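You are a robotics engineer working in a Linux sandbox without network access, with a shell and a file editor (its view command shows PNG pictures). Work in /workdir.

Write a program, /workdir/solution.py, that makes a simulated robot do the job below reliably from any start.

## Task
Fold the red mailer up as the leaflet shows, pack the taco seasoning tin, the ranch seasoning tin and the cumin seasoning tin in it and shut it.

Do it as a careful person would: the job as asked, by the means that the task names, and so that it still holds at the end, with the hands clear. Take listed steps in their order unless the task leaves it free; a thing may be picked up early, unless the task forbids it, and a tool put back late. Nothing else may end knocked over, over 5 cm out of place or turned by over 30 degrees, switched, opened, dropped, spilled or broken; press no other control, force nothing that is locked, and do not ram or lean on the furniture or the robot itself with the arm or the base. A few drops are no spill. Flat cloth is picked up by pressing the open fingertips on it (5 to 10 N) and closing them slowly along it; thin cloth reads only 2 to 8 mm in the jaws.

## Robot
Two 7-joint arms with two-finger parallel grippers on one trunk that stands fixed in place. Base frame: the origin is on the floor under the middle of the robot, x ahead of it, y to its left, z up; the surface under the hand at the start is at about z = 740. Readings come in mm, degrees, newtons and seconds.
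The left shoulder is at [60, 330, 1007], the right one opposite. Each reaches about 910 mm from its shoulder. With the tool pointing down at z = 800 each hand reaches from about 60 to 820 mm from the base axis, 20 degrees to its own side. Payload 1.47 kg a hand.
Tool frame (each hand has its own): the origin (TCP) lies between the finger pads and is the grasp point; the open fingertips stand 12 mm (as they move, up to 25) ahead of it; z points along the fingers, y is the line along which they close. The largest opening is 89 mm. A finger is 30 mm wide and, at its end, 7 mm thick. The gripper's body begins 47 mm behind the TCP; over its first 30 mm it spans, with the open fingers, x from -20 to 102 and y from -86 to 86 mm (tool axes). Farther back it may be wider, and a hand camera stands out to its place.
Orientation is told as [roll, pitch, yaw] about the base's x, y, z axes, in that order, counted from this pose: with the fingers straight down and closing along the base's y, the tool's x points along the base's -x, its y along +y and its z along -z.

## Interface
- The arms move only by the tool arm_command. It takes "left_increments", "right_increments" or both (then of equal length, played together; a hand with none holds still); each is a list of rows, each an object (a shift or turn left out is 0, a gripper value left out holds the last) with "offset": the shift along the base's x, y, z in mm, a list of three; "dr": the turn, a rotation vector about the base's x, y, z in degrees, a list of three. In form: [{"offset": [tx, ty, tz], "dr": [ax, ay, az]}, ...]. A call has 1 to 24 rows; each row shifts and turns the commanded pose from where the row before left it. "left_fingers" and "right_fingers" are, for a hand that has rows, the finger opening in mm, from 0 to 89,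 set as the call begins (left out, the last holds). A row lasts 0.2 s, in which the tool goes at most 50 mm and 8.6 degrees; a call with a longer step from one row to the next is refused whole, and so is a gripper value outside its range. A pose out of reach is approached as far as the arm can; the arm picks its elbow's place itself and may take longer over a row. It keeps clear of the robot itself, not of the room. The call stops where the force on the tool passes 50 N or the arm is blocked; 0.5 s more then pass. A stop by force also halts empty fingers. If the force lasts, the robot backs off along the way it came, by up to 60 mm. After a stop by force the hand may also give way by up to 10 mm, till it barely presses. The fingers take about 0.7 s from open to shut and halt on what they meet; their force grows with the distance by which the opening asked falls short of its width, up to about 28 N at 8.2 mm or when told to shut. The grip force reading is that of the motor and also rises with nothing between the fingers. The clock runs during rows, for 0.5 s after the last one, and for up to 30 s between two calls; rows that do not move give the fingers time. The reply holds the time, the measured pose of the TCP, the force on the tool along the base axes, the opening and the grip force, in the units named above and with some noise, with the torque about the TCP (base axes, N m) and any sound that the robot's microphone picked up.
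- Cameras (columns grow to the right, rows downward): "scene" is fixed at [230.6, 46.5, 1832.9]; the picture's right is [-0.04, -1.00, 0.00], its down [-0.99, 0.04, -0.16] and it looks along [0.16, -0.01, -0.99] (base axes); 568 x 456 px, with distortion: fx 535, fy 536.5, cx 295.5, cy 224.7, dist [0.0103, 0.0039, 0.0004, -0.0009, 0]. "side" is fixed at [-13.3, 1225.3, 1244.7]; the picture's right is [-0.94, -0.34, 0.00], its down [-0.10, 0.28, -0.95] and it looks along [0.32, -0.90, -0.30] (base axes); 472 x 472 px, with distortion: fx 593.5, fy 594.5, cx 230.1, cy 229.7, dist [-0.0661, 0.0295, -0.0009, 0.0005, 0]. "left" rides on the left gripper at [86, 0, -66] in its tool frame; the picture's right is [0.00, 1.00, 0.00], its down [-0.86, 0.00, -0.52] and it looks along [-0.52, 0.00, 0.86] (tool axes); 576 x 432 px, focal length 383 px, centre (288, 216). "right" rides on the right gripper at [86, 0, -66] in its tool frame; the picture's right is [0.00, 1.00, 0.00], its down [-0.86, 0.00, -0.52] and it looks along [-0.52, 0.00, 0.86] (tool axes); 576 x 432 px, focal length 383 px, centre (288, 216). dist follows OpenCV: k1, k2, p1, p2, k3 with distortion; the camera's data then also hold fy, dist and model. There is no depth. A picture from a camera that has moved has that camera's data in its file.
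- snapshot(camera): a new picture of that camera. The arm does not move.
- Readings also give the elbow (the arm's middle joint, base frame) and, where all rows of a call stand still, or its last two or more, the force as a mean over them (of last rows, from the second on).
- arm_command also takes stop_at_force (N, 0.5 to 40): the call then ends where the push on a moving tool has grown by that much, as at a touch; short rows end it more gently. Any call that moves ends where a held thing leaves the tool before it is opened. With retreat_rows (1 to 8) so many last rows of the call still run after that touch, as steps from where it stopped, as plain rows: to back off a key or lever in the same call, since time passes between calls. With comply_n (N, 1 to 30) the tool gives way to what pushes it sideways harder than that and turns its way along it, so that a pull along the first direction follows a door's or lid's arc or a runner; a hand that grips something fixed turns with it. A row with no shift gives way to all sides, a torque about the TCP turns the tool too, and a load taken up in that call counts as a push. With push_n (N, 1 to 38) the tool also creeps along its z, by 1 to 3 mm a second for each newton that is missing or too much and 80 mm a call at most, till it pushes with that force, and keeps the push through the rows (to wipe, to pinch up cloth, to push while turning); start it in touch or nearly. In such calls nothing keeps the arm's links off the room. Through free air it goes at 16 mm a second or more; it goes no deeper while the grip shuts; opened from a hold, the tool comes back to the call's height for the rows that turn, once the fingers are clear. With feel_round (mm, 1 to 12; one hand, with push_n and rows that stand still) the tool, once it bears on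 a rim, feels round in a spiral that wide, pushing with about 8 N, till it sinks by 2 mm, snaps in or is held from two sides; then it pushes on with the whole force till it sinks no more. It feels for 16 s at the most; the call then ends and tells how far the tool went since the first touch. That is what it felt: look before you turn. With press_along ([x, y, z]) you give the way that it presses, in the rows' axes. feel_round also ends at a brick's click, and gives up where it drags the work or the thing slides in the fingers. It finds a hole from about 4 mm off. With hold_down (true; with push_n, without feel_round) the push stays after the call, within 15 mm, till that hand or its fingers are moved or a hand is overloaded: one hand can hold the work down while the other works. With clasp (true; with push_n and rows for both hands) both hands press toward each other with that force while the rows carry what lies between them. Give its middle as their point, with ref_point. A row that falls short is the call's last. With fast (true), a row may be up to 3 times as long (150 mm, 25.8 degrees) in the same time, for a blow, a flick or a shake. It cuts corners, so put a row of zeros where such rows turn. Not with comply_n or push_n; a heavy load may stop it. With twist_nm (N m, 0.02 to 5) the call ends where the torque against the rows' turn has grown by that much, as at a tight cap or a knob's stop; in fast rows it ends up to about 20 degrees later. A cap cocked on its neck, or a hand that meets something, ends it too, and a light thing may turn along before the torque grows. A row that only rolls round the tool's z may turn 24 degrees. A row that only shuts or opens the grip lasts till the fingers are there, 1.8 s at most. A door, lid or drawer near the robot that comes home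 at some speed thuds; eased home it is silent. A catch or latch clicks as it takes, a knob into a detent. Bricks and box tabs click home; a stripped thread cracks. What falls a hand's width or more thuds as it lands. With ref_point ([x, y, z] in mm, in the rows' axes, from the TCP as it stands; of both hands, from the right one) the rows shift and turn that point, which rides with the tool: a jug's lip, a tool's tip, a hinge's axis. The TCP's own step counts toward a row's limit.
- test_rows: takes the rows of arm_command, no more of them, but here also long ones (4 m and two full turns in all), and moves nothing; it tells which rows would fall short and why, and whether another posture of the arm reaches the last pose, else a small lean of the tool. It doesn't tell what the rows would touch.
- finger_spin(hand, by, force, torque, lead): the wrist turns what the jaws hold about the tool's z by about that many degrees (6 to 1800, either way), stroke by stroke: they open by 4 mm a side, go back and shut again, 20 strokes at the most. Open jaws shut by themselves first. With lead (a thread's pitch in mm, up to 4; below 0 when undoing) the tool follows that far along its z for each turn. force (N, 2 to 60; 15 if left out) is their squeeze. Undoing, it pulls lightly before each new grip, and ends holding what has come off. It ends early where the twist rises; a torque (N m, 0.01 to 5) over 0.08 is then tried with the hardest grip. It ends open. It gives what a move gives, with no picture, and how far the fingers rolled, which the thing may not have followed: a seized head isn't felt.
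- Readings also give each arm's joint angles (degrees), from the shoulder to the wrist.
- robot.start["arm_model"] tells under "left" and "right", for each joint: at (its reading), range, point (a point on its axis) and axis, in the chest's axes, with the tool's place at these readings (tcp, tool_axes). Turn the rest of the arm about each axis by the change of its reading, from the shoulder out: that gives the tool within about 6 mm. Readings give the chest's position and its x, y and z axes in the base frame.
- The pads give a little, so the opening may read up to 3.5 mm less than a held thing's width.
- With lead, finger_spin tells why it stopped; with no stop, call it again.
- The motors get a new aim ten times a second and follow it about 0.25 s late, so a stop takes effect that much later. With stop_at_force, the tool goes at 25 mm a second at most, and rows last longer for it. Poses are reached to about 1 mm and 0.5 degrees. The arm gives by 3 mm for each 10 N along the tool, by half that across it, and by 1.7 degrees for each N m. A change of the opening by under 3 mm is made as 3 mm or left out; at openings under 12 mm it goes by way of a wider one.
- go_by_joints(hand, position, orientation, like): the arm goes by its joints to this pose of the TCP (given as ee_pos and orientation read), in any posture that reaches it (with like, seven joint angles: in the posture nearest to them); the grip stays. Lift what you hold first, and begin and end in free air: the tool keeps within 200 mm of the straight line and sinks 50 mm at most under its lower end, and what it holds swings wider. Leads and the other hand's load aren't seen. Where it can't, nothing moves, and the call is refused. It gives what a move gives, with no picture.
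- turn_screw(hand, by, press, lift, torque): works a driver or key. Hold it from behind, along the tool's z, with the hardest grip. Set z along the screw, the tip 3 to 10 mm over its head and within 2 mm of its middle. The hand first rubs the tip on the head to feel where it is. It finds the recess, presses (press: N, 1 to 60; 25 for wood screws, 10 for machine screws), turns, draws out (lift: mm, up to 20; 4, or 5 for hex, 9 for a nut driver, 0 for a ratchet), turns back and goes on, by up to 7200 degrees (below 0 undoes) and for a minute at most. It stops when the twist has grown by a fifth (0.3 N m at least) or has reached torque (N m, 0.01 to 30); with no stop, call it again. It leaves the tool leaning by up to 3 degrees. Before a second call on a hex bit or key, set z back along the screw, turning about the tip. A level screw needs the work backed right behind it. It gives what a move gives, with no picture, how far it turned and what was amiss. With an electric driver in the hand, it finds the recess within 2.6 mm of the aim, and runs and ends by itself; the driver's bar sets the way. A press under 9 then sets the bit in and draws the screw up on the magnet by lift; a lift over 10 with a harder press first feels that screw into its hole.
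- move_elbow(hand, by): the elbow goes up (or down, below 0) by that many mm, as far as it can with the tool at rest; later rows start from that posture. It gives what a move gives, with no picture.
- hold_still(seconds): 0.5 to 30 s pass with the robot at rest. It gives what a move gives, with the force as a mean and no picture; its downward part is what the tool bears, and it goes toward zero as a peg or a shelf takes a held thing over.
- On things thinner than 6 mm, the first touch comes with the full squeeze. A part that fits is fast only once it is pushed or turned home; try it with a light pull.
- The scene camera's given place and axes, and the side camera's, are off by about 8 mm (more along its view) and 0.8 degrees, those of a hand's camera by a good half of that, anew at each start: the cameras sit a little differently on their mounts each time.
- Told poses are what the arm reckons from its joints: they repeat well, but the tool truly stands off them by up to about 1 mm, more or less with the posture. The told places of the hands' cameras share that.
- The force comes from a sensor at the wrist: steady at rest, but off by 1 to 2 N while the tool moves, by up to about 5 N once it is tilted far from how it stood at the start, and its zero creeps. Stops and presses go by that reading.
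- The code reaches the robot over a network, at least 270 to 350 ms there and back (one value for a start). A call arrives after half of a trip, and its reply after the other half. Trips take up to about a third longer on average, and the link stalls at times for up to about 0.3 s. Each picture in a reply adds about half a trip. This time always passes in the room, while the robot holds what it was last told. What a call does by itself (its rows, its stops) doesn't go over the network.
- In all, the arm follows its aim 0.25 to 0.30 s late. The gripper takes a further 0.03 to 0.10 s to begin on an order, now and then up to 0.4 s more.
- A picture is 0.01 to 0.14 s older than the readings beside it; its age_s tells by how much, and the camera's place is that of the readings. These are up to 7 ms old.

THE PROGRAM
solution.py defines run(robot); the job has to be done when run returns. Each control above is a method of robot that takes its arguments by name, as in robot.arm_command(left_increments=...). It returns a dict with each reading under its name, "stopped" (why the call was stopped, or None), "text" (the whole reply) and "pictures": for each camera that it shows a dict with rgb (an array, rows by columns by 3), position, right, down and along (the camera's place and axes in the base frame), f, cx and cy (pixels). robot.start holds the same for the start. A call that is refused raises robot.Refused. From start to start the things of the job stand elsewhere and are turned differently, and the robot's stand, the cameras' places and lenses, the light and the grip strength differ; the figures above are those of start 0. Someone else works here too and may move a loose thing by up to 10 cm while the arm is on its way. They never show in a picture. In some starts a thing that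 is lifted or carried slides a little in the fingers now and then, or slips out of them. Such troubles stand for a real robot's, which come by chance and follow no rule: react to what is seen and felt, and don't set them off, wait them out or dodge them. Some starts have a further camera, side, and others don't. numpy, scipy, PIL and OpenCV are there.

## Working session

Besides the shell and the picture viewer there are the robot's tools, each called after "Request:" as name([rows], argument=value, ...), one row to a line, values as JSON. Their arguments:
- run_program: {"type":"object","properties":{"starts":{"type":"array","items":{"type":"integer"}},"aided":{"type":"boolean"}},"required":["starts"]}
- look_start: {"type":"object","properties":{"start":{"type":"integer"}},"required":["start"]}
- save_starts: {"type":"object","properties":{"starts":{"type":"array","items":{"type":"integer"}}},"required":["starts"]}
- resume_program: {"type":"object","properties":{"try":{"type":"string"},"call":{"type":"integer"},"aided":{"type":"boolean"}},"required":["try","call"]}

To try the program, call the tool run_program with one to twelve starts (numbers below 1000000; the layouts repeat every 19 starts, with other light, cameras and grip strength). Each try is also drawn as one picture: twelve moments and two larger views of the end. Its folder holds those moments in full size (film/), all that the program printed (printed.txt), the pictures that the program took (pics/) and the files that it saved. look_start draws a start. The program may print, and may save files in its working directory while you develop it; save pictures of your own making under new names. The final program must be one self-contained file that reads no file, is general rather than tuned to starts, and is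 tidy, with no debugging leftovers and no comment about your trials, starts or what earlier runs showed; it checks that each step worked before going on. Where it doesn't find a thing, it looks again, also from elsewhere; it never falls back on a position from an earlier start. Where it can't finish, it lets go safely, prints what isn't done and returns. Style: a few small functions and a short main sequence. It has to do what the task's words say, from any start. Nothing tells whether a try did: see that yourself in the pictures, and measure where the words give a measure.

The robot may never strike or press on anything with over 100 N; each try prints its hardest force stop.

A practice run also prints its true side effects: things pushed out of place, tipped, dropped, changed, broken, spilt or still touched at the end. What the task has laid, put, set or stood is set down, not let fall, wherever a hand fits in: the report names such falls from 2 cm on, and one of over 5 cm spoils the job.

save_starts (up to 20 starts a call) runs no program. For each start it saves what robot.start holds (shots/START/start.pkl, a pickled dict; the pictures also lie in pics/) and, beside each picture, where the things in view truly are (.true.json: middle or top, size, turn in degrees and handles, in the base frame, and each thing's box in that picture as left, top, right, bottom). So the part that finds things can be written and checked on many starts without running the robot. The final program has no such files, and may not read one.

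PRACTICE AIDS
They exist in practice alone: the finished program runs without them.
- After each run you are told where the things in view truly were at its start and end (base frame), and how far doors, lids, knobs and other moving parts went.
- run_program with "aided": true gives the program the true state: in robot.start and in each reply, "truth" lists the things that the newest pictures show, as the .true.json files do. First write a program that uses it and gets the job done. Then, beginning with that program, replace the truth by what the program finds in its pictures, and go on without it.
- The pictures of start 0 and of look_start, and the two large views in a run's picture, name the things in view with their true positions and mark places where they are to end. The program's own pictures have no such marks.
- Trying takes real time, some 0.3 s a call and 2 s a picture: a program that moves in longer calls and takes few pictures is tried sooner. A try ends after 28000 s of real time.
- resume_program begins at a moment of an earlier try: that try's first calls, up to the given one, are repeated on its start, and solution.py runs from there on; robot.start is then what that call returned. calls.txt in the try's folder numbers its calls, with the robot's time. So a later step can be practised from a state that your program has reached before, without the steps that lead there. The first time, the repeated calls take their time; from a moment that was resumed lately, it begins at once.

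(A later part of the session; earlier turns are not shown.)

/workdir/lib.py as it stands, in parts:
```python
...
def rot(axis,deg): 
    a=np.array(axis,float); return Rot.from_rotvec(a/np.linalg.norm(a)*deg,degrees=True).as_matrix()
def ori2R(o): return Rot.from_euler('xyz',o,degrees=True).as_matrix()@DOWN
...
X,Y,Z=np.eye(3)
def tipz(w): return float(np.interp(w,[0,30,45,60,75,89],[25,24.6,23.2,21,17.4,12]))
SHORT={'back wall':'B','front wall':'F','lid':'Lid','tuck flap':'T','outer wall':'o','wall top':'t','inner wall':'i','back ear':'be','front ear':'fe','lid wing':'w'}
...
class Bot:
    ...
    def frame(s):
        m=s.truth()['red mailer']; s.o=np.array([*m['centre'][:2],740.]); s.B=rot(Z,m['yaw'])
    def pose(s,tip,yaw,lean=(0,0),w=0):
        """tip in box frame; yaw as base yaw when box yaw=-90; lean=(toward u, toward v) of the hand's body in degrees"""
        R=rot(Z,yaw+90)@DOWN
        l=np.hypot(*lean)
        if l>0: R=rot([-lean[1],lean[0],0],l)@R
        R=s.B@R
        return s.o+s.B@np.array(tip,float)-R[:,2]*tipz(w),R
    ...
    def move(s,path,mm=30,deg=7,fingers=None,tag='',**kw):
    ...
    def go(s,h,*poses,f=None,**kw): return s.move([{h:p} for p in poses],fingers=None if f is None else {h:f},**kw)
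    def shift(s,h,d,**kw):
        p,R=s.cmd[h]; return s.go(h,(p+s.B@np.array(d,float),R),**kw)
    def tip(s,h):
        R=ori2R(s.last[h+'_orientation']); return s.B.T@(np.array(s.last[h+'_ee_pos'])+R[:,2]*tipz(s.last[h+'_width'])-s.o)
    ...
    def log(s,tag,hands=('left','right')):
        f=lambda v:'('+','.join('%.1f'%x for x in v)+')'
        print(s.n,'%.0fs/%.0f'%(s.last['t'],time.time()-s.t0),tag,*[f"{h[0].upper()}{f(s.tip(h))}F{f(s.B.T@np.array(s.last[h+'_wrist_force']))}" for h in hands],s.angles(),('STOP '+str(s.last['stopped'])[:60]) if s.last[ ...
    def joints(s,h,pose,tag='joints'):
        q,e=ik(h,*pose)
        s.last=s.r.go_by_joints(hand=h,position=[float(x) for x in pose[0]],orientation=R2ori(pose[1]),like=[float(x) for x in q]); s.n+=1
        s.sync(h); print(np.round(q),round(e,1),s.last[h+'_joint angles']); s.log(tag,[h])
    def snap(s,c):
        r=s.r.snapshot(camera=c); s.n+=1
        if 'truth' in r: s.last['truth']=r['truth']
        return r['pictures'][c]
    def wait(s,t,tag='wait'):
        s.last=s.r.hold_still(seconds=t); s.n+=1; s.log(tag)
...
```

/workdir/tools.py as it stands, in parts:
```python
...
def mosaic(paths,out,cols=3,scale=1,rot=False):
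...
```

Request:
run_program(starts=[14], aided=true)

```text
start 14: the program ran to its end; ended at 41 s after 16 calls; force stops 0; side effects: kit box is still touched; picture: runs/007_start14/film.png
truly, at the start (base frame, mm): red mailer middle [385.0, 10.0, 741.0], turned -88.0 degrees; taco seasoning tin middle [709.0, 197.0, 757.0], turned -174.0 degrees; red mailer inside top [389.0, 11.0, 743.0], turned -88.0 degrees; ranch seasoning tin middle [582.0, 234.0, 757.0], turned 3.0 degrees; cumin seasoning tin middle [635.0, -228.0, 757.0], turned 145.0 degrees; red mailer left inner wall middle [377.0, 214.0, 741.0], turned to 0.0 degrees (shut 90.0, open 0.0); red mailer left wall top middle [378.0, 180.0, 741.0], turned to 0.0 degrees (shut 90.0, open 0.0); red mailer left back ear middle [472.0, 141.0, 741.0], turned to 0.0 degrees (shut 90.0, open 0.0); red mailer left outer wall middle [380.0, 145.0, 741.0], turned to 0.0 degrees (shut 90.0, open 0.0); red mailer right wall top middle [392.0, -159.0, 741.0], turned to 0.0 degrees (shut 90.0, open 0.0); red mailer left lid wing middle [566.0, 133.0, 741.0], turned to 0.0 degrees (shut 90.0, open 0.0); red mailer right outer wall middle [391.0, -124.0, 741.0], turned to 0.0 degrees (shut 90.0, open 0.0); red mailer right back ear middle [482.0, -113.0, 741.0], turned to 0.0 degrees (shut 90.0, open 0.0); red mailer right inner wall middle [394.0, -194.0, 741.0], turned to 0.0 degrees (shut 90.0, open 0.0); red mailer left front ear middle [288.0, 134.0, 741.0], turned to -0.0 degrees (shut 90.0, open 0.0); red mailer right front ear middle [299.0, -121.0, 741.0], turned to -0.0 degrees (shut 90.0, open 0.0)
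truly, at the end (base frame, mm): red mailer middle [387.0, 10.0, 741.0], turned -87.0 degrees; taco seasoning tin middle [709.0, 197.0, 757.0], turned -174.0 degrees; red mailer inside top [391.0, 10.0, 743.0], turned -87.0 degrees; ranch seasoning tin middle [582.0, 234.0, 757.0], turned 3.0 degrees; cumin seasoning tin middle [635.0, -228.0, 757.0], turned 145.0 degrees; red mailer left outer wall middle [380.0, 145.0, 742.0], turned to 0.0 degrees (shut 90.0, open 0.0); red mailer front wall middle [294.0, 6.0, 741.0], turned to -0.0 degrees (shut 90.0, open 0.0); red mailer left wall top middle [379.0, 180.0, 742.0], turned to -0.0 degrees (shut 90.0, open 0.0); red mailer left back ear middle [472.0, 142.0, 742.0], turned to 0.0 degrees (shut 90.0, open 0.0); red mailer right front ear middle [302.0, -122.0, 742.0], turned to 0.0 degrees (shut 90.0, open 0.0); red mailer left front ear middle [289.0, 133.0, 742.0], turned to 0.0 degrees (shut 90.0, open 0.0); red mailer back wall middle [480.0, 15.0, 741.0], turned to 0.0 degrees (shut 90.0, open 0.0); red mailer left inner wall middle [377.0, 214.0, 742.0], turned to -0.0 degrees (shut 90.0, open 0.0); red mailer right outer wall middle [394.0, -125.0, 741.0], turned to 0.0 degrees (shut 90.0, open 0.0); red mailer left lid wing middle [567.0, 135.0, 742.0], turned to 0.0 degrees (shut 90.0, open 0.0); red mailer right wall top middle [395.0, -159.0, 742.0], turned to -0.0 degrees (shut 90.0, open 0.0)
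truly, parts that move: red mailer left inner wall turns from 90 (shut) to 0 (open) degrees: 0 at the start, 0 to 0 on the way, -0 at the end; red mailer left wall top turns from 90 (shut) to 0 (open) degrees: 0 at the start, 0 to 0 on the way, -0 at the end; red mailer left back ear turns from 90 (shut) to 0 (open) degrees: 0 at the start, 0 to 0 on the way, 0 at the end; red mailer left outer wall turns from 90 (shut) to 0 (open) degrees: 0 at the start, 0 to 0 on the way, 0 at the end; red mailer right wall top turns from 90 (shut) to 0 (open) degrees: 0 at the start, 0 to 0 on the way, -0 at the end; red mailer left lid wing turns from 90 (shut) to 0 (open) degrees: 0 at the start, 0 to 0 on the way, 0 at the end; red mailer right outer wall turns from 90 (shut) to 0 (open) degrees: 0 at the start, 0 to 0 on the way, 0 at the end; red mailer right back ear turns from 90 (shut) to 0 (open) degrees: 0 at the start, 0 to 0 on the way, 0 at the end
[ 21. -26.   0. 139.   0.  67.  23.] 0.0 [21.3, -26.0, -0.5, 139.4, -0.4, 66.6, 23.0]
1 4s/6 joints L(-200.2,0.2,229.8)F(-0.1,-0.2,0.1) box[0 0 1]/-88/t0 
[ 39. -36.   0. 146.   0.  70. 127.] 0.0 [35.8, -35.7, 2.6, 146.1, 1.7, 69.5, 125.1]
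2 11s/16 joints R(150.6,-99.8,229.9)F(-0.1,0.2,0.1) box[0 0 1]/-88/t0 
3 13s/21  L(-69.6,9.7,12.4)F(-0.0,-0.2,-0.1) R(39.5,-140.7,6.3)F(-0.2,0.0,0.4) box[0 0 1]/-88/t0 
4 18s/27 touch R(39.4,-140.5,-4.1)F(-0.1,-0.2,0.0) box[0 0 1]/-88/t0 
5 22s/36 touchL L(-69.5,10.0,3.3)F(0.4,-0.4,0.4) box[0 0 1]/-88/t0 STOP stopped in row 19 (left hand): the force on the tool changed
6 24s/39 pressL L(-69.6,10.1,2.9)F(-0.4,-2.0,4.0) box[0 0 1]/-88/t0 
7 25s/43 up R(39.1,-135.9,-3.1)F(0.3,-0.3,0.0) box[0 0 1]/-88/t0 
8 29s/55 edge R(39.6,-129.7,-2.6)F(-0.0,-0.2,-0.2) box[0 2 1]/-87/t0 STOP stopped in row 18 (right hand): the force on the tool change
10 31s/63 a3 R(40.6,-129.1,-0.5)F(0.1,-0.7,1.2) box[0 2 1]/-87/t0 
11 32s/68 a8 R(39.6,-128.6,5.1)F(0.0,0.0,0.1) box[0 2 1]/-87/t0 
12 34s/73 a15 R(39.9,-126.6,11.2)F(0.1,-0.1,-0.1) box[0 2 1]/-87/t0 
13 36s/79 a25 R(40.5,-123.2,21.0)F(0.3,-0.0,-0.2) box[0 2 1]/-87/t0 
14 38s/88 a40 R(40.7,-114.8,32.5)F(0.0,0.0,0.0) box[0 2 1]/-87/t0 
16 41s/95 wait L(-69.6,11.1,3.2)F(-0.0,-0.4,1.0) R(40.6,-114.8,32.5)F(0.0,0.2,-0.1) box[0 2 1]/-87/t0
```

```bash
cd /workdir; cat > e.py <<'EOF'
def run(robot):
    b=Bot(robot); b.frame()
    b.joints(L,b.pose((-150,0,200),270,w=89))
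    b.joints(R,b.pose((250,0,200),-180,w=89))
    b.move([{L:b.pose((-40,0,7),270,(-25,0)),R:b.pose((250,0,4),-180)}],fingers={L:0,R:0})
    b.shift(R,(0,0,-7),mm=.6,stop_at_force=3,tag='touch')
    b.go(L,*[b.cmd[L]]*8,push_n=15,hold_down=True,press_along=[0,0,-1],tag='hold')
    b.shift(R,(-5,0,.7),tag='up')
    b.shift(R,(-8,0,0),mm=.4,stop_at_force=3,tag='edge')
    b.wait(.5)
    b.snap('left')
    t=b.tip(R); u0=103.3; Lr=t[0]-6-u0
    def at(a,dr=0):
        c,s=np.cos(np.radians(a)),np.sin(np.radians(a))
        return b.pose((u0+6+(Lr+dr)*c,0,t[2]+Lr*s*.9),-180)
    for a in (1.5,4,8,15):
        b.go(R,at(a,-1),mm=2,tag=f'a{a}')
    b.snap('left')
    b.log('x')
    b.go(R,at(30,-3),at(45,-8),mm=8,tag='a45')
    b.snap('left')
    b.wait(1)
    b.shift(R,(80,0,0),mm=10)
    b.wait(1)
    b.wait(5)
    b.snap('left'); b.log('x')
EOF
cat lib.py e.py > solution.py
```

```text
(no output)
```

Request:
run_program(starts=[14], aided=true)

```text
start 14: the program ran to its end; ended at 49 s after 21 calls; force stops 0; side effects: kit box is still touched; picture: runs/008_start14/film.png
truly, at the start (base frame, mm): red mailer middle [385.0, 10.0, 741.0], turned -88.0 degrees; taco seasoning tin middle [709.0, 197.0, 757.0], turned -174.0 degrees; red mailer inside top [389.0, 11.0, 743.0], turned -88.0 degrees; ranch seasoning tin middle [582.0, 234.0, 757.0], turned 3.0 degrees; cumin seasoning tin middle [635.0, -228.0, 757.0], turned 145.0 degrees; red mailer left inner wall middle [377.0, 214.0, 741.0], turned to 0.0 degrees (shut 90.0, open 0.0); red mailer left wall top middle [378.0, 180.0, 741.0], turned to 0.0 degrees (shut 90.0, open 0.0); red mailer left back ear middle [472.0, 141.0, 741.0], turned to 0.0 degrees (shut 90.0, open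 0.0); red mailer left outer wall middle [380.0, 145.0, 741.0], turned to 0.0 degrees (shut 90.0, open 0.0); red mailer right wall top middle [392.0, -159.0, 741.0], turned to 0.0 degrees (shut 90.0, open 0.0); red mailer left lid wing middle [566.0, 133.0, 741.0], turned to 0.0 degrees (shut 90.0, open 0.0); red mailer right outer wall middle [391.0, -124.0, 741.0], turned to 0.0 degrees (shut 90.0, open 0.0); red mailer right back ear middle [482.0, -113.0, 741.0], turned to 0.0 degrees (shut 90.0, open 0.0); red mailer right inner wall middle [394.0, -194.0, 741.0], turned to 0.0 degrees (shut 90.0, open 0.0); red mailer left front ear middle [288.0, 134.0, 741.0], turned to -0.0 degrees (shut 90.0, open 0.0); red mailer right front ear middle [299.0, -121.0, 741.0], turned to -0.0 degrees (shut 90.0, open 0.0)
truly, at the end (base frame, mm): red mailer middle [386.0, 9.0, 741.0], turned -88.0 degrees; taco seasoning tin middle [709.0, 197.0, 757.0], turned -174.0 degrees; red mailer inside top [390.0, 10.0, 743.0], turned -88.0 degrees; ranch seasoning tin middle [582.0, 234.0, 757.0], turned 3.0 degrees; cumin seasoning tin middle [635.0, -228.0, 757.0], turned 145.0 degrees; red mailer left outer wall middle [381.0, 144.0, 741.0], turned to 0.0 degrees (shut 90.0, open 0.0); red mailer front wall middle [294.0, 6.0, 742.0], turned to 0.0 degrees (shut 90.0, open 0.0); red mailer back wall middle [479.0, 13.0, 741.0], turned to 0.0 degrees (shut 90.0, open 0.0); red mailer left wall top middle [380.0, 179.0, 742.0], turned to -0.0 degrees (shut 90.0, open 0.0); red mailer left back ear middle [473.0, 140.0, 742.0], turned to 0.0 degrees (shut 90.0, open 0.0); red mailer left front ear middle [290.0, 133.0, 742.0], turned to 0.0 degrees (shut 90.0, open 0.0); red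 mailer right inner wall middle [395.0, -195.0, 742.0], turned to -0.0 degrees (shut 90.0, open 0.0); red mailer right wall top middle [393.0, -160.0, 742.0], turned to -0.0 degrees (shut 90.0, open 0.0); red mailer left inner wall middle [378.0, 213.0, 742.0], turned to -0.0 degrees (shut 90.0, open 0.0); red mailer right outer wall middle [392.0, -126.0, 741.0], turned to 0.0 degrees (shut 90.0, open 0.0); red mailer lid middle [571.0, 17.0, 742.0], turned to -0.0 degrees (shut 90.0, open 0.0)
truly, parts that move: red mailer left inner wall turns from 90 (shut) to 0 (open) degrees: 0 at the start, 0 to 0 on the way, -0 at the end; red mailer left wall top turns from 90 (shut) to 0 (open) degrees: 0 at the start, 0 to 0 on the way, -0 at the end; red mailer left back ear turns from 90 (shut) to 0 (open) degrees: 0 at the start, 0 to 0 on the way, 0 at the end; red mailer left outer wall turns from 90 (shut) to 0 (open) degrees: 0 at the start, 0 to 0 on the way, 0 at the end; red mailer right wall top turns from 90 (shut) to 0 (open) degrees: 0 at the start, 0 to 0 on the way, -0 at the end; red mailer left lid wing turns from 90 (shut) to 0 (open) degrees: 0 at the start, 0 to 0 on the way, 0 at the end; red mailer right outer wall turns from 90 (shut) to 0 (open) degrees: 0 at the start, 0 to 0 on the way, 0 at the end; red mailer right back ear turns from 90 (shut) to 0 (open) degrees: 0 at the start, 0 to 0 on the way, 0 at the end
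[ 28. -20.   0. 139.   0.  60. 120.] 0.0 [27.1, -19.8, 0.9, 139.4, 0.1, 60.4, 119.9]
1 6s/12 joints L(-150.2,0.1,199.6)F(-0.0,-0.1,-0.1) box[0 0 1]/-88/t0 
[ 15. -23.   0. 142.   0.  61.  13.] 0.0 [14.5, -23.5, 0.5, 142.4, 0.3, 60.9, 12.9]
2 10s/21 joints R(250.1,-0.4,200.3)F(0.0,0.1,0.4) box[0 0 1]/-88/t0 
3 13s/28  L(-40.1,-0.0,8.4)F(-0.1,-0.5,1.4) R(250.2,0.2,3.7)F(0.3,0.5,0.2) box[0 1 1]/-88/t0 
4 16s/42 touch R(249.9,0.6,-1.8)F(0.1,0.5,0.9) box[0 1 1]/-88/t0 STOP stopped in row 11 (right hand): the force on the tool change
5 18s/52 hold L(-39.8,0.5,7.9)F(-3.0,-5.2,15.5) box[0 1 1]/-88/t0 
6 19s/57 up R(244.9,-0.1,-1.4)F(0.1,-0.0,-0.2) box[0 1 1]/-88/t0 
7 23s/69 edge R(240.0,0.5,0.2)F(-0.3,0.5,1.1) box[0 1 1]/-88/t0 STOP stopped in row 15 (right hand): the force on the tool change
8 24s/74 wait L(-40.0,0.6,7.7)F(-2.8,-4.8,15.6) R(240.1,0.4,-0.1)F(0.5,0.8,2.1) box[0 1 1]/-88/t0 
10 26s/84 a1.5 R(239.1,0.0,1.1)F(0.3,-0.1,0.0) box[0 1 1]/-88/t0 
11 28s/89 a4 R(239.0,-0.6,6.5)F(-0.3,0.1,0.0) box[0 1 1]/-88/t0 
12 30s/96 a8 R(238.1,-0.2,14.3)F(-0.1,-0.1,0.0) box[0 1 1]/-88/t0 
13 32s/106 a15 R(235.0,0.3,29.3)F(-0.0,-0.2,-0.1) box[0 1 1]/-88/t0 
14 32s/108 x L(-39.8,0.7,7.7)F(-2.7,-4.7,15.3) R(235.0,0.3,29.3)F(-0.0,-0.2,-0.1) box[0 1 1]/-88/t0 
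15 35s/120 a45 R(195.4,-0.1,82.5)F(0.0,0.3,-0.3) box[1 1 1]/-88/t0 
17 38s/132 wait L(-39.7,0.9,7.7)F(-2.5,-4.3,14.8) R(195.6,0.1,82.3)F(0.1,0.3,-0.2) box[1 1 1]/-88/t0 
18 40s/144  R(275.7,-0.2,82.2)F(-0.3,0.0,0.2) box[1 1 1]/-88/t0 
19 42s/153 wait L(-39.7,1.0,7.7)F(-2.2,-4.1,14.9) R(275.5,-0.2,82.1)F(-0.1,0.0,-0.1) box[1 1 1]/-88/t0 
20 48s/174 wait L(-39.6,1.2,7.6)F(-2.2,-3.9,14.7) R(275.5,-0.1,82.1)F(-0.1,-0.1,-0.1) box[1 1 1]/-88/t0 
21 48s/177 x L(-39.6,1.2,7.6)F(-2.2,-3.9,14.7) R(275.5,-0.1,82.1)F(-0.1,-0.1,-0.1) box[1 1 1]/-88/t0
```

```bash
cd /workdir; cat > m.sh <<'EOF'
#!/bin/bash
# m.sh [cols] [scale] [pattern] [run]: mosaic of the program's own pictures in the last run
d=${4:-$(ls -d runs/* | tail -1)}
python3 -c "
from tools import *
import glob,re
p=[x for x in sorted(glob.glob('$d/pics/*.png')) if '/000_' not in x and re.search('${3:-.}',x.split('/')[-1])]
print([x.split('/')[-1][:-4] for x in p]); mosaic(p,'v/a.png',${1:-3},${2:-0.8})"
EOF
chmod +x m.sh; ./m.sh 2 .9
```

```text
['013_left', '019_left', '022_left', '029_left']
```

View /workdir/v/a.png

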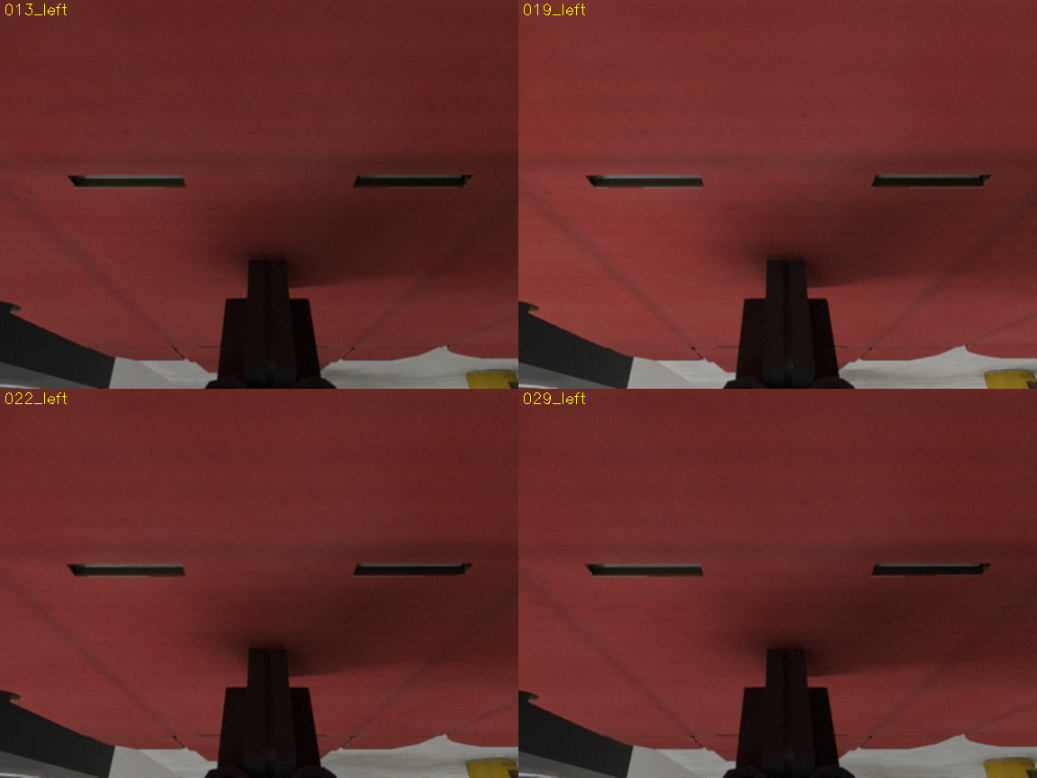

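```bash
cd /workdir; sed -i 's/\[25,24.6,23.2,21,17.4,12\]/[23.3,22.9,21.5,19.3,15.7,10.3]/' lib.py; cat > e.py <<'EOF'
def run(robot):
    b=Bot(robot); b.o=np.array([385,10,740.]); b.B=rot(Z,-88)
    def trial(name,yaw,lean,w,off,u0):
        # off: contact point in tool axes (x,y) at the tip
        def P(c):
            p,Rm=b.pose(c,yaw,(lean,0),w); return p-Rm[:,0]*off[0]-Rm[:,1]*off[1],Rm
        def C():
            Rm=ori2R(b.last['right_orientation']); return np.round(b.tip(R)+b.B.T@(Rm[:,0]*off[0]+Rm[:,1]*off[1]),1)
        b.shift(R,(8,0,12),tag=None)
        b.go(R,P((u0+4,0,20)),f=w,tag=None,deg=8.5)
        b.go(R,P((u0,0,5)),tag=None)
        b.shift(R,(0,0,-8),mm=.7,stop_at_force=2,tag=name+' touch'); print('   contact',C())
        b.shift(R,(-9,0,0),mm=.7,stop_at_force=3,tag='edge'); print('   contact',C())
        b.shift(R,(-1.5,0,0),tag='push'); print('   contact',C())
        b.shift(R,(-.5,0,8),mm=2,tag='lift'); print('   contact',C())
    trial('inner10',-180,10,50,(0,None or 25*np.sign((b.pose((0,0,0),-180)[1][:,1])@b.B[:,0])),242)
    trial('inner30',-180,30,50,(0,25*np.sign((b.pose((0,0,0),-180)[1][:,1])@b.B[:,0])),242)
    b.shift(R,(10,0,30),tag=None)
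    trial('side',-270,0,0,(-15,0),242)
EOF
cat lib.py e.py > solution.py
```

```text
(no output)
```

Request:
resume_program(try="008_start14", call=6, aided=true)

```text
start 14: the program ran to its end; ended at 56 s after 22 calls; force stops 0; side effects: kit box is still touched; picture: runs/009_start14/film.png
truly, at the start (base frame, mm): red mailer middle [385.0, 10.0, 741.0], turned -88.0 degrees; taco seasoning tin middle [709.0, 197.0, 757.0], turned -174.0 degrees; red mailer inside top [389.0, 11.0, 743.0], turned -88.0 degrees; ranch seasoning tin middle [582.0, 234.0, 757.0], turned 3.0 degrees; cumin seasoning tin middle [635.0, -228.0, 757.0], turned 145.0 degrees; red mailer left inner wall middle [377.0, 214.0, 741.0], turned to 0.0 degrees (shut 90.0, open 0.0); red mailer left wall top middle [378.0, 180.0, 741.0], turned to 0.0 degrees (shut 90.0, open 0.0); red mailer left back ear middle [472.0, 141.0, 741.0], turned to 0.0 degrees (shut 90.0, open 0.0); red mailer left outer wall middle [380.0, 145.0, 741.0], turned to 0.0 degrees (shut 90.0, open 0.0); red mailer right wall top middle [392.0, -159.0, 741.0], turned to 0.0 degrees (shut 90.0, open 0.0); red mailer left lid wing middle [566.0, 133.0, 741.0], turned to 0.0 degrees (shut 90.0, open 0.0); red mailer right outer wall middle [391.0, -124.0, 741.0], turned to 0.0 degrees (shut 90.0, open 0.0); red mailer right back ear middle [482.0, -113.0, 741.0], turned to 0.0 degrees (shut 90.0, open 0.0); red mailer right inner wall middle [394.0, -194.0, 741.0], turned to 0.0 degrees (shut 90.0, open 0.0); red mailer left front ear middle [288.0, 134.0, 741.0], turned to -0.0 degrees (shut 90.0, open 0.0); red mailer right front ear middle [299.0, -121.0, 741.0], turned to -0.0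 degrees (shut 90.0, open 0.0)
truly, at the end (base frame, mm): red mailer middle [386.0, 9.0, 741.0], turned -88.0 degrees; taco seasoning tin middle [709.0, 197.0, 757.0], turned -174.0 degrees; red mailer inside top [390.0, 9.0, 743.0], turned -88.0 degrees; ranch seasoning tin middle [582.0, 234.0, 757.0], turned 3.0 degrees; cumin seasoning tin middle [635.0, -228.0, 757.0], turned 145.0 degrees; red mailer right inner wall middle [395.0, -195.0, 741.0], turned to -0.0 degrees (shut 90.0, open 0.0); red mailer right wall top middle [393.0, -160.0, 741.0], turned to -0.0 degrees (shut 90.0, open 0.0); red mailer left outer wall middle [381.0, 144.0, 741.0], turned to 0.0 degrees (shut 90.0, open 0.0); red mailer front wall middle [294.0, 6.0, 742.0], turned to 0.0 degrees (shut 90.0, open 0.0); red mailer back wall middle [480.0, 13.0, 741.0], turned to 0.0 degrees (shut 90.0, open 0.0); red mailer right outer wall middle [392.0, -126.0, 741.0], turned to 0.0 degrees (shut 90.0, open 0.0); red mailer left wall top middle [380.0, 179.0, 742.0], turned to -0.0 degrees (shut 90.0, open 0.0); red mailer left back ear middle [473.0, 140.0, 742.0], turned to 0.0 degrees (shut 90.0, open 0.0); red mailer left front ear middle [290.0, 133.0, 742.0], turned to 0.0 degrees (shut 90.0, open 0.0); red mailer left inner wall middle [378.0, 213.0, 742.0], turned to -0.0 degrees (shut 90.0, open 0.0); red mailer right front ear middle [300.0, -122.0, 742.0], turned to 0.0 degrees (shut 90.0, open 0.0)
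truly, parts that move: red mailer left inner wall turns from 90 (shut) to 0 (open) degrees: 0 at the start, 0 to 0 on the way, -0 at the end; red mailer left wall top turns from 90 (shut) to 0 (open) degrees: 0 at the start, 0 to 0 on the way, -0 at the end; red mailer left back ear turns from 90 (shut) to 0 (open) degrees: 0 at the start, 0 to 0 on the way, 0 at the end; red mailer left outer wall turns from 90 (shut) to 0 (open) degrees: 0 at the start, 0 to 0 on the way, 0 at the end; red mailer right wall top turns from 90 (shut) to 0 (open) degrees: 0 at the start, 0 to 0 on the way, -0 at the end; red mailer left lid wing turns from 90 (shut) to 0 (open) degrees: 0 at the start, 0 to 0 on the way, 0 at the end; red mailer right outer wall turns from 90 (shut) to 0 (open) degrees: 0 at the start, 0 to 0 on the way, 0 at the end; red mailer right back ear turns from 90 (shut) to 0 (open) degrees: 0 at the start, 0 to 0 on the way, 0 at the end
4 25s/23 inner10 touch R(217.8,0.8,5.9)F(0.0,0.1,0.1) box[0 1 1]/-88/t0 STOP stopped in row 7 (right hand): the force on the tool changed
   contact [242.4   0.8   1.7]
5 27s/31 edge R(216.0,0.5,5.9)F(0.5,-0.0,-0.1) box[0 1 1]/-88/t0 STOP stopped in row 4 (right hand): the force on the tool changed
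   contact [240.6   0.6   1.7]
6 28s/34 push R(214.8,1.0,6.0)F(0.4,-0.3,0.0) box[0 1 1]/-88/t0 
   contact [239.4   1.    1.8]
7 30s/42 lift R(214.0,0.5,14.1)F(-0.0,-0.2,0.0) box[0 1 1]/-88/t0 
   contact [238.6   0.4   9.9]
11 35s/65 inner30 touch R(220.3,-0.3,15.9)F(0.1,-0.3,-0.1) box[1 1 1]/-88/t0 STOP stopped in row 5 (right hand): the force on the tool changed
   contact [ 2.419e+02 -2.000e-01  3.400e+00]
12 38s/75 edge R(216.9,0.8,16.0)F(0.3,-0.4,-0.3) box[1 1 1]/-88/t0 STOP stopped in row 8 (right hand): the force on the tool changed
   contact [238.5   0.8   3.5]
13 39s/79 push R(215.3,-0.3,16.0)F(0.3,-0.0,-0.2) box[1 1 1]/-88/t0 
   contact [237.   -0.3   3.5]
14 41s/86 lift R(214.7,0.7,23.8)F(0.2,-0.4,-0.3) box[1 1 1]/-88/t0 
   contact [236.3   0.8  11.3]
19 50s/131 side touch R(257.5,-0.9,0.0)F(-0.1,-0.1,-0.1) box[1 1 1]/-88/t0 STOP stopped in row 10 (right hand): the force on the tool change
   contact [242.5  -0.9  -0. ]
20 52s/141 edge R(254.8,0.0,0.1)F(0.1,-0.1,0.0) box[1 1 1]/-88/t0 STOP stopped in row 6 (right hand): the force on the tool changed
   contact [2.398e+02 1.000e-01 1.000e-01]
21 54s/144 push R(253.8,0.4,0.2)F(0.1,-0.0,-0.2) box[1 1 1]/-88/t0 
   contact [2.388e+02 4.000e-01 2.000e-01]
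22 55s/151 lift R(253.0,-0.1,7.9)F(0.1,-0.0,-0.1) box[1 1 1]/-88/t0 
   contact [238.   -0.    7.9]
```

```bash
cd /workdir; cat > e.py <<'EOF'
def run(robot):
    b=Bot(robot); b.frame()
    name,yaw,lean,w,off={385:('side',-270,0,0,(-15,0)),394:('inner6',-180,6,70,(0,35)),448:('outer',-180,0,0,(0,-7))}[int(b.o[0])]
    if off[1]: off=(0,off[1]*np.sign((b.pose((0,0,0),-180)[1][:,1])@b.B[:,0]))
    def P(c):
        p,Rm=b.pose(c,yaw,(lean,0),w); return p-Rm[:,0]*off[0]-Rm[:,1]*off[1],Rm
    def C():
        Rm=ori2R(b.last['right_orientation']); return np.round(b.tip(R)+b.B.T@(Rm[:,0]*off[0]+Rm[:,1]*off[1]),1).tolist()
    b.joints(L,b.pose((-150,0,200),270,w=89))
    b.joints(R,P((243,0,200)))
    b.move([{L:b.pose((-60,0,9),270,(-15,0)),R:P((243,0,4))}],fingers={L:0,R:w})
    b.go(L,*[b.cmd[L]]*8,push_n=18,hold_down=True,press_along=[0,0,-1],tag='hold')
    b.shift(R,(0,0,-7),mm=.7,stop_at_force=3,tag=name+' touch'); print('   contact',C())
    z=C()[2]+.5
    for u in (237,235,233.5):
        b.go(R,P((u,0,z)),P((u,0,z)),P((u,0,z)),mm=2,tag='push'); print('   contact',C())
    b.snap('right')
    b.go(R,P((233,0,z+5)),mm=2,tag='lift'); print('   contact',C())
    b.go(R,P((230,0,z+20)),mm=5,tag='lift'); print('   contact',C())
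    b.snap('right'); b.log('x')
EOF
cat lib.py e.py > solution.py
```

```text
(no output)
```

Request:
run_program(starts=[14,1,11], aided=true)

```text
start 14: the program ran to its end; ended at 29 s after 12 calls; force stops 0; side effects: kit box is still touched; kit box right inner is still touched; picture: runs/010_start14/film.png
truly, at the start (base frame, mm): red mailer middle [385.0, 10.0, 741.0], turned -88.0 degrees; taco seasoning tin middle [709.0, 197.0, 757.0], turned -174.0 degrees; red mailer inside top [389.0, 11.0, 743.0], turned -88.0 degrees; ranch seasoning tin middle [582.0, 234.0, 757.0], turned 3.0 degrees; cumin seasoning tin middle [635.0, -228.0, 757.0], turned 145.0 degrees; red mailer left inner wall middle [377.0, 214.0, 741.0], turned to 0.0 degrees (shut 90.0, open 0.0); red mailer left wall top middle [378.0, 180.0, 741.0], turned to 0.0 degrees (shut 90.0, open 0.0); red mailer left back ear middle [472.0, 141.0, 741.0], turned to 0.0 degrees (shut 90.0, open 0.0); red mailer left outer wall middle [380.0, 145.0, 741.0], turned to 0.0 degrees (shut 90.0, open 0.0); red mailer right wall top middle [392.0, -159.0, 741.0], turned to 0.0 degrees (shut 90.0, open 0.0); red mailer left lid wing middle [566.0, 133.0, 741.0], turned to 0.0 degrees (shut 90.0, open 0.0); red mailer right outer wall middle [391.0, -124.0, 741.0], turned to 0.0 degrees (shut 90.0, open 0.0); red mailer right back ear middle [482.0, -113.0, 741.0], turned to 0.0 degrees (shut 90.0, open 0.0); red mailer right inner wall middle [394.0, -194.0, 741.0], turned to 0.0 degrees (shut 90.0, open 0.0); red mailer left front ear middle [288.0, 134.0, 741.0], turned to -0.0 degrees (shut 90.0, open 0.0); red mailer right front ear middle [299.0, -121.0,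 741.0], turned to -0.0 degrees (shut 90.0, open 0.0)
truly, at the end (base frame, mm): red mailer middle [386.0, 10.0, 741.0], turned -88.0 degrees; taco seasoning tin middle [709.0, 197.0, 757.0], turned -174.0 degrees; red mailer inside top [390.0, 10.0, 743.0], turned -88.0 degrees; ranch seasoning tin middle [582.0, 234.0, 757.0], turned 3.0 degrees; cumin seasoning tin middle [635.0, -228.0, 757.0], turned 145.0 degrees; red mailer right inner wall middle [395.0, -193.0, 754.0], turned to 4.3 degrees (shut 90.0, open 0.0); red mailer left outer wall middle [381.0, 145.0, 741.0], turned to 0.0 degrees (shut 90.0, open 0.0); red mailer right wall top middle [393.0, -160.0, 747.0], turned to 4.6 degrees (shut 90.0, open 0.0); red mailer left wall top middle [379.0, 180.0, 742.0], turned to -0.0 degrees (shut 90.0, open 0.0); red mailer left front ear middle [289.0, 133.0, 742.0], turned to 0.0 degrees (shut 90.0, open 0.0); red mailer left back ear middle [473.0, 141.0, 741.0], turned to 0.0 degrees (shut 90.0, open 0.0); red mailer front wall middle [294.0, 6.0, 742.0], turned to 0.0 degrees (shut 90.0, open 0.0); red mailer back wall middle [479.0, 14.0, 741.0], turned to 0.0 degrees (shut 90.0, open 0.0); red mailer right outer wall middle [392.0, -125.0, 744.0], turned to 4.3 degrees (shut 90.0, open 0.0); red mailer left inner wall middle [378.0, 214.0, 742.0], turned to -0.0 degrees (shut 90.0, open 0.0); red mailer right front ear middle [300.0, -121.0, 742.0], turned to -0.0 degrees (shut 90.0, open 0.0)
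truly, parts that move: red mailer left inner wall turns from 90 (shut) to 0 (open) degrees: 0 at the start, 0 to 0 on the way, -0 at the end; red mailer left wall top turns from 90 (shut) to 0 (open) degrees: 0 at the start, 0 to 0 on the way, -0 at the end; red mailer left back ear turns from 90 (shut) to 0 (open) degrees: 0 at the start, 0 to 0 on the way, 0 at the end; red mailer left outer wall turns from 90 (shut) to 0 (open) degrees: 0 at the start, 0 to 0 on the way, 0 at the end; red mailer right wall top turns from 90 (shut) to 0 (open) degrees: 0 at the start, 0 to 4.6 on the way, 4.6 at the end; red mailer left lid wing turns from 90 (shut) to 0 (open) degrees: 0 at the start, 0 to 0 on the way, 0 at the end; red mailer right outer wall turns from 90 (shut) to 0 (open) degrees: 0 at the start, 0 to 4.3 on the way, 4.3 at the end; red mailer right back ear turns from 90 (shut) to 0 (open) degrees: 0 at the start, 0 to 0 on the way, 0 at the end
[ 28. -20.   0. 140.   0.  60. 120.] 0.0 [27.8, -19.8, 0.3, 139.7, -0.1, 60.0, 119.9]
1 6s/11 joints L(-150.1,0.1,199.7)F(0.0,0.0,-0.1) box[0 0 1]/-88/t0 
[ 14. -24.   0. 141.   0.  63. 102.] 0.0 [13.7, -24.4, 0.1, 141.2, 0.1, 63.0, 101.9]
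2 12s/23 joints R(258.2,0.1,212.9)F(-0.0,-0.2,0.0) box[0 0 1]/-88/t0 
3 14s/28  L(-60.3,-0.4,9.7)F(-0.0,-0.3,-0.2) R(258.0,-0.6,4.3)F(-0.2,0.1,0.4) box[0 0 1]/-88/t0 
4 17s/37 hold L(-59.9,0.3,6.9)F(-2.6,-5.2,17.2) box[0 1 1]/-88/t0 
5 19s/46 side touch R(257.9,-0.6,-0.1)F(0.0,0.0,0.4) box[0 1 1]/-88/t0 STOP stopped in row 8 (right hand): the force on the tool changed
   contact [242.9, -0.7, -0.1]
6 21s/53 push R(252.3,0.3,0.1)F(0.1,-0.5,0.2) box[0 1 1]/-88/t0 
   contact [237.3, 0.3, 0.1]
7 23s/59 push R(249.9,0.7,0.7)F(-0.1,0.2,0.1) box[0 1 1]/-88/t0 
   contact [234.9, 0.7, 0.6]
8 24s/64 push R(248.9,-0.2,0.7)F(0.8,0.6,0.0) box[0 1 1]/-88/t0 
   contact [233.9, -0.2, 0.6]
10 26s/74 lift R(248.8,-0.1,4.8)F(2.9,0.4,-0.1) Ro=2 Rt=0 box[0 1 1]/-88/t0 
   contact [233.8, -0.1, 4.7]
11 28s/84 lift R(246.7,0.2,20.6)F(4.7,-0.6,0.3) Ri=4 Ro=4 Rt=5 box[0 1 1]/-88/t0 
   contact [231.7, 0.3, 20.5]
12 28s/86 x L(-59.9,0.7,6.9)F(-2.9,-4.7,16.9) R(246.7,0.2,20.6)F(4.7,-0.6,0.3) Ri=4 Ro=4 Rt=5 box[0 1 1]/-88/t0

start 1: the program ran to its end; ended at 23 s after 12 calls; force stops 0; side effects: kit box is still touched; kit box right inner is still touched; picture: runs/010_start1/film.png
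truly, at the start (base frame, mm): red mailer middle [394.0, 101.0, 741.0], turned -98.0 degrees; taco seasoning tin middle [573.0, 354.0, 757.0], turned 45.0 degrees; red mailer inside top [398.0, 100.0, 743.0], turned -98.0 degrees; ranch seasoning tin middle [733.0, 273.0, 757.0], turned 158.0 degrees; cumin seasoning tin middle [562.0, -131.0, 757.0], turned 103.0 degrees; red mailer right back ear middle [466.0, -39.0, 741.0], turned to 0.0 degrees (shut 90.0, open 0.0); red mailer right outer wall middle [374.0, -33.0, 741.0], turned to 0.0 degrees (shut 90.0, open 0.0); red mailer right wall top middle [369.0, -67.0, 741.0], turned to 0.0 degrees (shut 90.0, open 0.0); red mailer right lid wing middle [560.0, -41.0, 741.0], turned to 0.0 degrees (shut 90.0, open 0.0); red mailer right inner wall middle [364.0, -101.0, 741.0], turned to 0.0 degrees (shut 90.0, open 0.0); red mailer back wall middle [486.0, 87.0, 741.0], turned to -0.0 degrees (shut 90.0, open 0.0); red mailer lid middle [576.0, 74.0, 741.0], turned to -0.0 degrees (shut 90.0, open 0.0); red mailer right front ear middle [284.0, -12.0, 741.0], turned to -0.0 degrees (shut 90.0, open 0.0); red mailer left inner wall middle [424.0, 303.0, 741.0], turned to 0.0 degrees (shut 90.0, open 0.0); red mailer left wall top middle [419.0, 269.0, 741.0], turned to 0.0 degrees (shut 90.0, open 0.0); red mailer front wall middle [302.0, 114.0, 741.0], turned to 0.0 degrees (shut 90.0, open 0.0)
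truly, at the end (base frame, mm): red mailer middle [395.0, 101.0, 741.0], turned -99.0 degrees; taco seasoning tin middle [573.0, 354.0, 757.0], turned 45.0 degrees; red mailer inside top [399.0, 100.0, 743.0], turned -99.0 degrees; ranch seasoning tin middle [733.0, 273.0, 757.0], turned 158.0 degrees; cumin seasoning tin middle [562.0, -131.0, 757.0], turned 103.0 degrees; red mailer right inner wall middle [365.0, -100.0, 755.0], turned to 4.1 degrees (shut 90.0, open 0.0); red mailer right wall top middle [370.0, -67.0, 747.0], turned to 4.5 degrees (shut 90.0, open 0.0); red mailer left outer wall middle [416.0, 234.0, 741.0], turned to 0.0 degrees (shut 90.0, open 0.0); red mailer right outer wall middle [375.0, -33.0, 744.0], turned to 4.6 degrees (shut 90.0, open 0.0); red mailer left wall top middle [421.0, 268.0, 742.0], turned to -0.0 degrees (shut 90.0, open 0.0); red mailer left back ear middle [505.0, 213.0, 742.0], turned to 0.0 degrees (shut 90.0, open 0.0); red mailer left front ear middle [324.0, 240.0, 742.0], turned to 0.0 degrees (shut 90.0, open 0.0); red mailer front wall middle [304.0, 114.0, 742.0], turned to 0.0 degrees (shut 90.0, open 0.0); red mailer back wall middle [487.0, 86.0, 741.0], turned to 0.0 degrees (shut 90.0, open 0.0); red mailer right back ear middle [467.0, -39.0, 742.0], turned to -0.0 degrees (shut 90.0, open 0.0); red mailer right front ear middle [285.0, -12.0, 742.0], turned to -0.0 degrees (shut 90.0, open 0.0)
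truly, parts that move: red mailer right back ear turns from 90 (shut) to 0 (open) degrees: 0 at the start, 0 to 0 on the way, -0 at the end; red mailer right outer wall turns from 90 (shut) to 0 (open) degrees: 0 at the start, 0 to 4.6 on the way, 4.6 at the end; red mailer right wall top turns from 90 (shut) to 0 (open) degrees: 0 at the start, 0 to 4.5 on the way, 4.5 at the end; red mailer right lid wing turns from 90 (shut) to 0 (open) degrees: 0 at the start, 0 to 0 on the way, 0 at the end; red mailer right inner wall turns from 90 (shut) to 0 (open) degrees: 0 at the start, 0 to 4.1 on the way, 4.1 at the end; red mailer back wall turns from 90 (shut) to 0 (open) degrees: -0 at the start, -0 to -0 on the way, 0 at the end; red mailer lid turns from 90 (shut) to 0 (open) degrees: -0 at the start, -0 to -0 on the way, -0 at the end; red mailer right front ear turns from 90 (shut) to 0 (open) degrees: -0 at the start, -0 to -0 on the way, -0 at the end
[ 13. -19.   0. 139.   0.  60.  95.] 0.0 [12.4, -19.4, 0.5, 139.4, -0.1, 60.0, 95.0]
1 3s/5 joints L(-150.0,-0.3,199.6)F(0.1,0.0,0.1) box[0 0 1]/-98/t0 
[ 35. -20.  -1. 139.   5.  57.  39.] 0.0 [33.4, -20.4, 0.4, 139.5, 5.5, 57.0, 39.0]
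2 7s/14 joints R(209.5,-0.2,209.9)F(0.3,-0.1,0.2) box[0 0 1]/-98/t0 
3 10s/20  L(-60.2,-0.3,8.8)F(-0.0,0.3,-0.2) R(207.6,0.0,7.5)F(-0.0,0.1,0.2) box[0 0 1]/-98/t0 
4 12s/29 hold L(-59.9,1.6,7.2)F(0.4,-4.9,17.1) box[1 1 1]/-99/t0 
5 14s/35 inner6 touch R(207.5,-0.3,6.0)F(0.2,-0.4,0.6) box[1 1 1]/-99/t0 STOP stopped in row 6 (right hand): the force on the tool changed
   contact [242.4, -0.3, 2.4]
6 16s/42 push R(202.4,-0.3,6.0)F(0.2,-0.3,0.1) box[1 1 1]/-99/t0 
   contact [237.2, -0.3, 2.3]
7 17s/46 push R(200.7,0.1,6.4)F(0.2,-0.3,-0.1) box[1 1 1]/-99/t0 
   contact [235.5, 0.1, 2.7]
8 19s/51 push R(199.5,0.1,6.4)F(2.3,0.9,0.0) box[1 1 1]/-99/t0 
   contact [234.3, 0.1, 2.8]
10 21s/61 lift R(199.1,-0.2,11.1)F(3.5,0.6,-0.2) Ri=1 Ro=1 Rt=1 box[1 1 1]/-99/t0 
   contact [233.9, -0.3, 7.6]
11 23s/68 lift R(196.8,-0.6,26.3)F(3.6,0.0,0.4) Ri=4 Ro=5 Rt=4 box[0 1 1]/-99/t0 
   contact [231.6, -0.6, 22.7]
12 23s/70 x L(-60.0,2.0,7.2)F(-0.1,-4.9,16.7) R(196.8,-0.6,26.3)F(3.6,0.0,0.4) Ri=4 Ro=5 Rt=4 box[0 1 1]/-99/t0

start 11: the program ran to its end; ended at 23 s after 12 calls; force stops 0; side effects: kit box is still touched; picture: runs/010_start11/film.png
truly, at the start (base frame, mm): red mailer middle [448.0, 17.0, 741.0], turned -97.0 degrees; taco seasoning tin middle [744.0, 251.0, 757.0], turned -36.0 degrees; red mailer inside top [452.0, 16.0, 743.0], turned -97.0 degrees; ranch seasoning tin middle [614.0, 229.0, 757.0], turned -119.0 degrees; cumin seasoning tin middle [521.0, -308.0, 757.0], turned 75.0 degrees; red mailer right wall top middle [427.0, -152.0, 741.0], turned to 0.0 degrees (shut 90.0, open 0.0); red mailer right inner wall middle [423.0, -186.0, 741.0], turned to 0.0 degrees (shut 90.0, open 0.0); red mailer right outer wall middle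 [431.0, -117.0, 741.0], turned to 0.0 degrees (shut 90.0, open 0.0); red mailer right back ear middle [523.0, -121.0, 741.0], turned to 0.0 degrees (shut 90.0, open 0.0); red mailer right front ear middle [341.0, -99.0, 741.0], turned to -0.0 degrees (shut 90.0, open 0.0); red mailer right lid wing middle [618.0, -120.0, 741.0], turned to 0.0 degrees (shut 90.0, open 0.0); red mailer back wall middle [540.0, 6.0, 741.0], turned to -0.0 degrees (shut 90.0, open 0.0); red mailer front wall middle [355.0, 28.0, 741.0], turned to 0.0 degrees (shut 90.0, open 0.0); red mailer lid middle [631.0, -5.0, 741.0], turned to -0.0 degrees (shut 90.0, open 0.0); red mailer left outer wall middle [464.0, 151.0, 741.0], turned to 0.0 degrees (shut 90.0, open 0.0); red mailer left back ear middle [554.0, 132.0, 741.0], turned to 0.0 degrees (shut 90.0, open 0.0)
truly, at the end (base frame, mm): red mailer middle [449.0, 16.0, 741.0], turned -97.0 degrees; taco seasoning tin middle [744.0, 251.0, 757.0], turned -36.0 degrees; red mailer inside top [453.0, 16.0, 743.0], turned -97.0 degrees; ranch seasoning tin middle [614.0, 229.0, 757.0], turned -119.0 degrees; cumin seasoning tin middle [521.0, -308.0, 757.0], turned 75.0 degrees; red mailer right inner wall middle [424.0, -187.0, 742.0], turned to -0.0 degrees (shut 90.0, open 0.0); red mailer left outer wall middle [465.0, 150.0, 741.0], turned to 0.0 degrees (shut 90.0, open 0.0); red mailer right wall top middle [428.0, -153.0, 742.0], turned to -0.0 degrees (shut 90.0, open 0.0); red mailer left wall top middle [469.0, 185.0, 742.0], turned to -0.0 degrees (shut 90.0, open 0.0); red mailer right outer wall middle [432.0, -118.0, 741.0], turned to -0.0 degrees (shut 90.0, open 0.0); red mailer left back ear middle [555.0, 131.0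, 742.0], turned to 0.0 degrees (shut 90.0, open 0.0); red mailer left front ear middle [373.0, 154.0, 742.0], turned to 0.0 degrees (shut 90.0, open 0.0); red mailer back wall middle [541.0, 5.0, 741.0], turned to 0.0 degrees (shut 90.0, open 0.0); red mailer front wall middle [357.0, 27.0, 742.0], turned to 0.0 degrees (shut 90.0, open 0.0); red mailer left inner wall middle [473.0, 219.0, 742.0], turned to -0.0 degrees (shut 90.0, open 0.0); red mailer right front ear middle [342.0, -99.0, 742.0], turned to -0.0 degrees (shut 90.0, open 0.0)
truly, parts that move: red mailer right wall top turns from 90 (shut) to 0 (open) degrees: 0 at the start, 0 to 0 on the way, -0 at the end; red mailer right inner wall turns from 90 (shut) to 0 (open) degrees: 0 at the start, 0 to 0 on the way, -0 at the end; red mailer right outer wall turns from 90 (shut) to 0 (open) degrees: 0 at the start, 0 to 0.1 on the way, -0 at the end; red mailer right back ear turns from 90 (shut) to 0 (open) degrees: 0 at the start, 0 to 0 on the way, 0 at the end; red mailer right front ear turns from 90 (shut) to 0 (open) degrees: -0 at the start, -0 to -0 on the way, -0 at the end; red mailer right lid wing turns from 90 (shut) to 0 (open) degrees: 0 at the start, 0 to 0 on the way, 0 at the end; red mailer back wall turns from 90 (shut) to 0 (open) degrees: -0 at the start, -0 to -0 on the way, 0 at the end; red mailer front wall turns from 90 (shut) to 0 (open) degrees: 0 at the start, 0 to 0 on the way, 0 at the end
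[ 22.  -5.   0. 125.   0.  60. 105.] 0.0 [19.6, -4.9, 2.4, 125.3, 0.3, 59.6, 104.9]
1 3s/5 joints L(-149.4,-0.6,199.5)F(-0.1,0.1,-0.2) box[0 0 1]/-97/t0 
[ 15. -19.   0. 137.   0.  62.  22.] 0.0 [15.6, -19.0, -0.2, 136.9, -0.1, 61.8, 22.6]
2 7s/13 joints R(250.4,-0.1,212.8)F(0.1,0.6,-0.3) box[0 0 1]/-97/t0 
3 9s/19  L(-60.9,0.0,8.9)F(-0.1,-0.2,0.2) R(249.6,-0.0,4.1)F(-0.1,0.5,-0.3) box[0 0 1]/-97/t0 
4 12s/28 hold L(-60.8,1.8,7.0)F(-2.7,-6.6,19.3) box[1 1 1]/-97/t0 
5 14s/35 outer touch R(248.9,-0.9,1.3)F(-0.1,0.3,0.1) box[1 1 1]/-97/t0 STOP stopped in row 6 (right hand): the force on the tool changed
   contact [241.9, -0.9, 1.3]
6 16s/42 push R(244.9,0.2,1.9)F(-0.2,-0.0,-0.3) box[1 1 1]/-97/t0 
   contact [237.9, 0.2, 1.9]
7 17s/47 push R(242.5,0.1,1.9)F(0.3,0.2,0.0) box[1 1 1]/-97/t0 
   contact [235.5, 0.1, 1.9]
8 18s/52 push R(240.9,0.9,2.0)F(0.7,0.1,1.6) box[1 1 1]/-97/t0 
   contact [233.9, 0.9, 2.0]
10 20s/61 lift R(239.9,0.3,6.7)F(-0.0,0.3,-0.1) box[1 1 1]/-97/t0 
   contact [232.9, 0.3, 6.7]
11 22s/67 lift R(237.4,0.8,22.7)F(-0.1,0.4,0.3) box[1 1 1]/-97/t0 
   contact [230.4, 0.8, 22.7]
12 22s/69 x L(-60.7,2.2,7.0)F(-2.3,-5.5,17.9) R(237.4,0.8,22.7)F(-0.1,0.4,0.3) box[1 1 1]/-97/t0
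```

```bash
cd /workdir; ls -l --time-style=full-iso runs/01*/printed.txt
```

```text
-rw-r--r-- 1 agent agent 1259 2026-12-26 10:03:31.757053498 +0000 runs/010_start1/printed.txt
-rw-r--r-- 1 agent agent 1212 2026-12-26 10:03:33.793053584 +0000 runs/010_start11/printed.txt
-rw-r--r-- 1 agent agent 1257 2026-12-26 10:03:42.269053942 +0000 runs/010_start14/printed.txt
```

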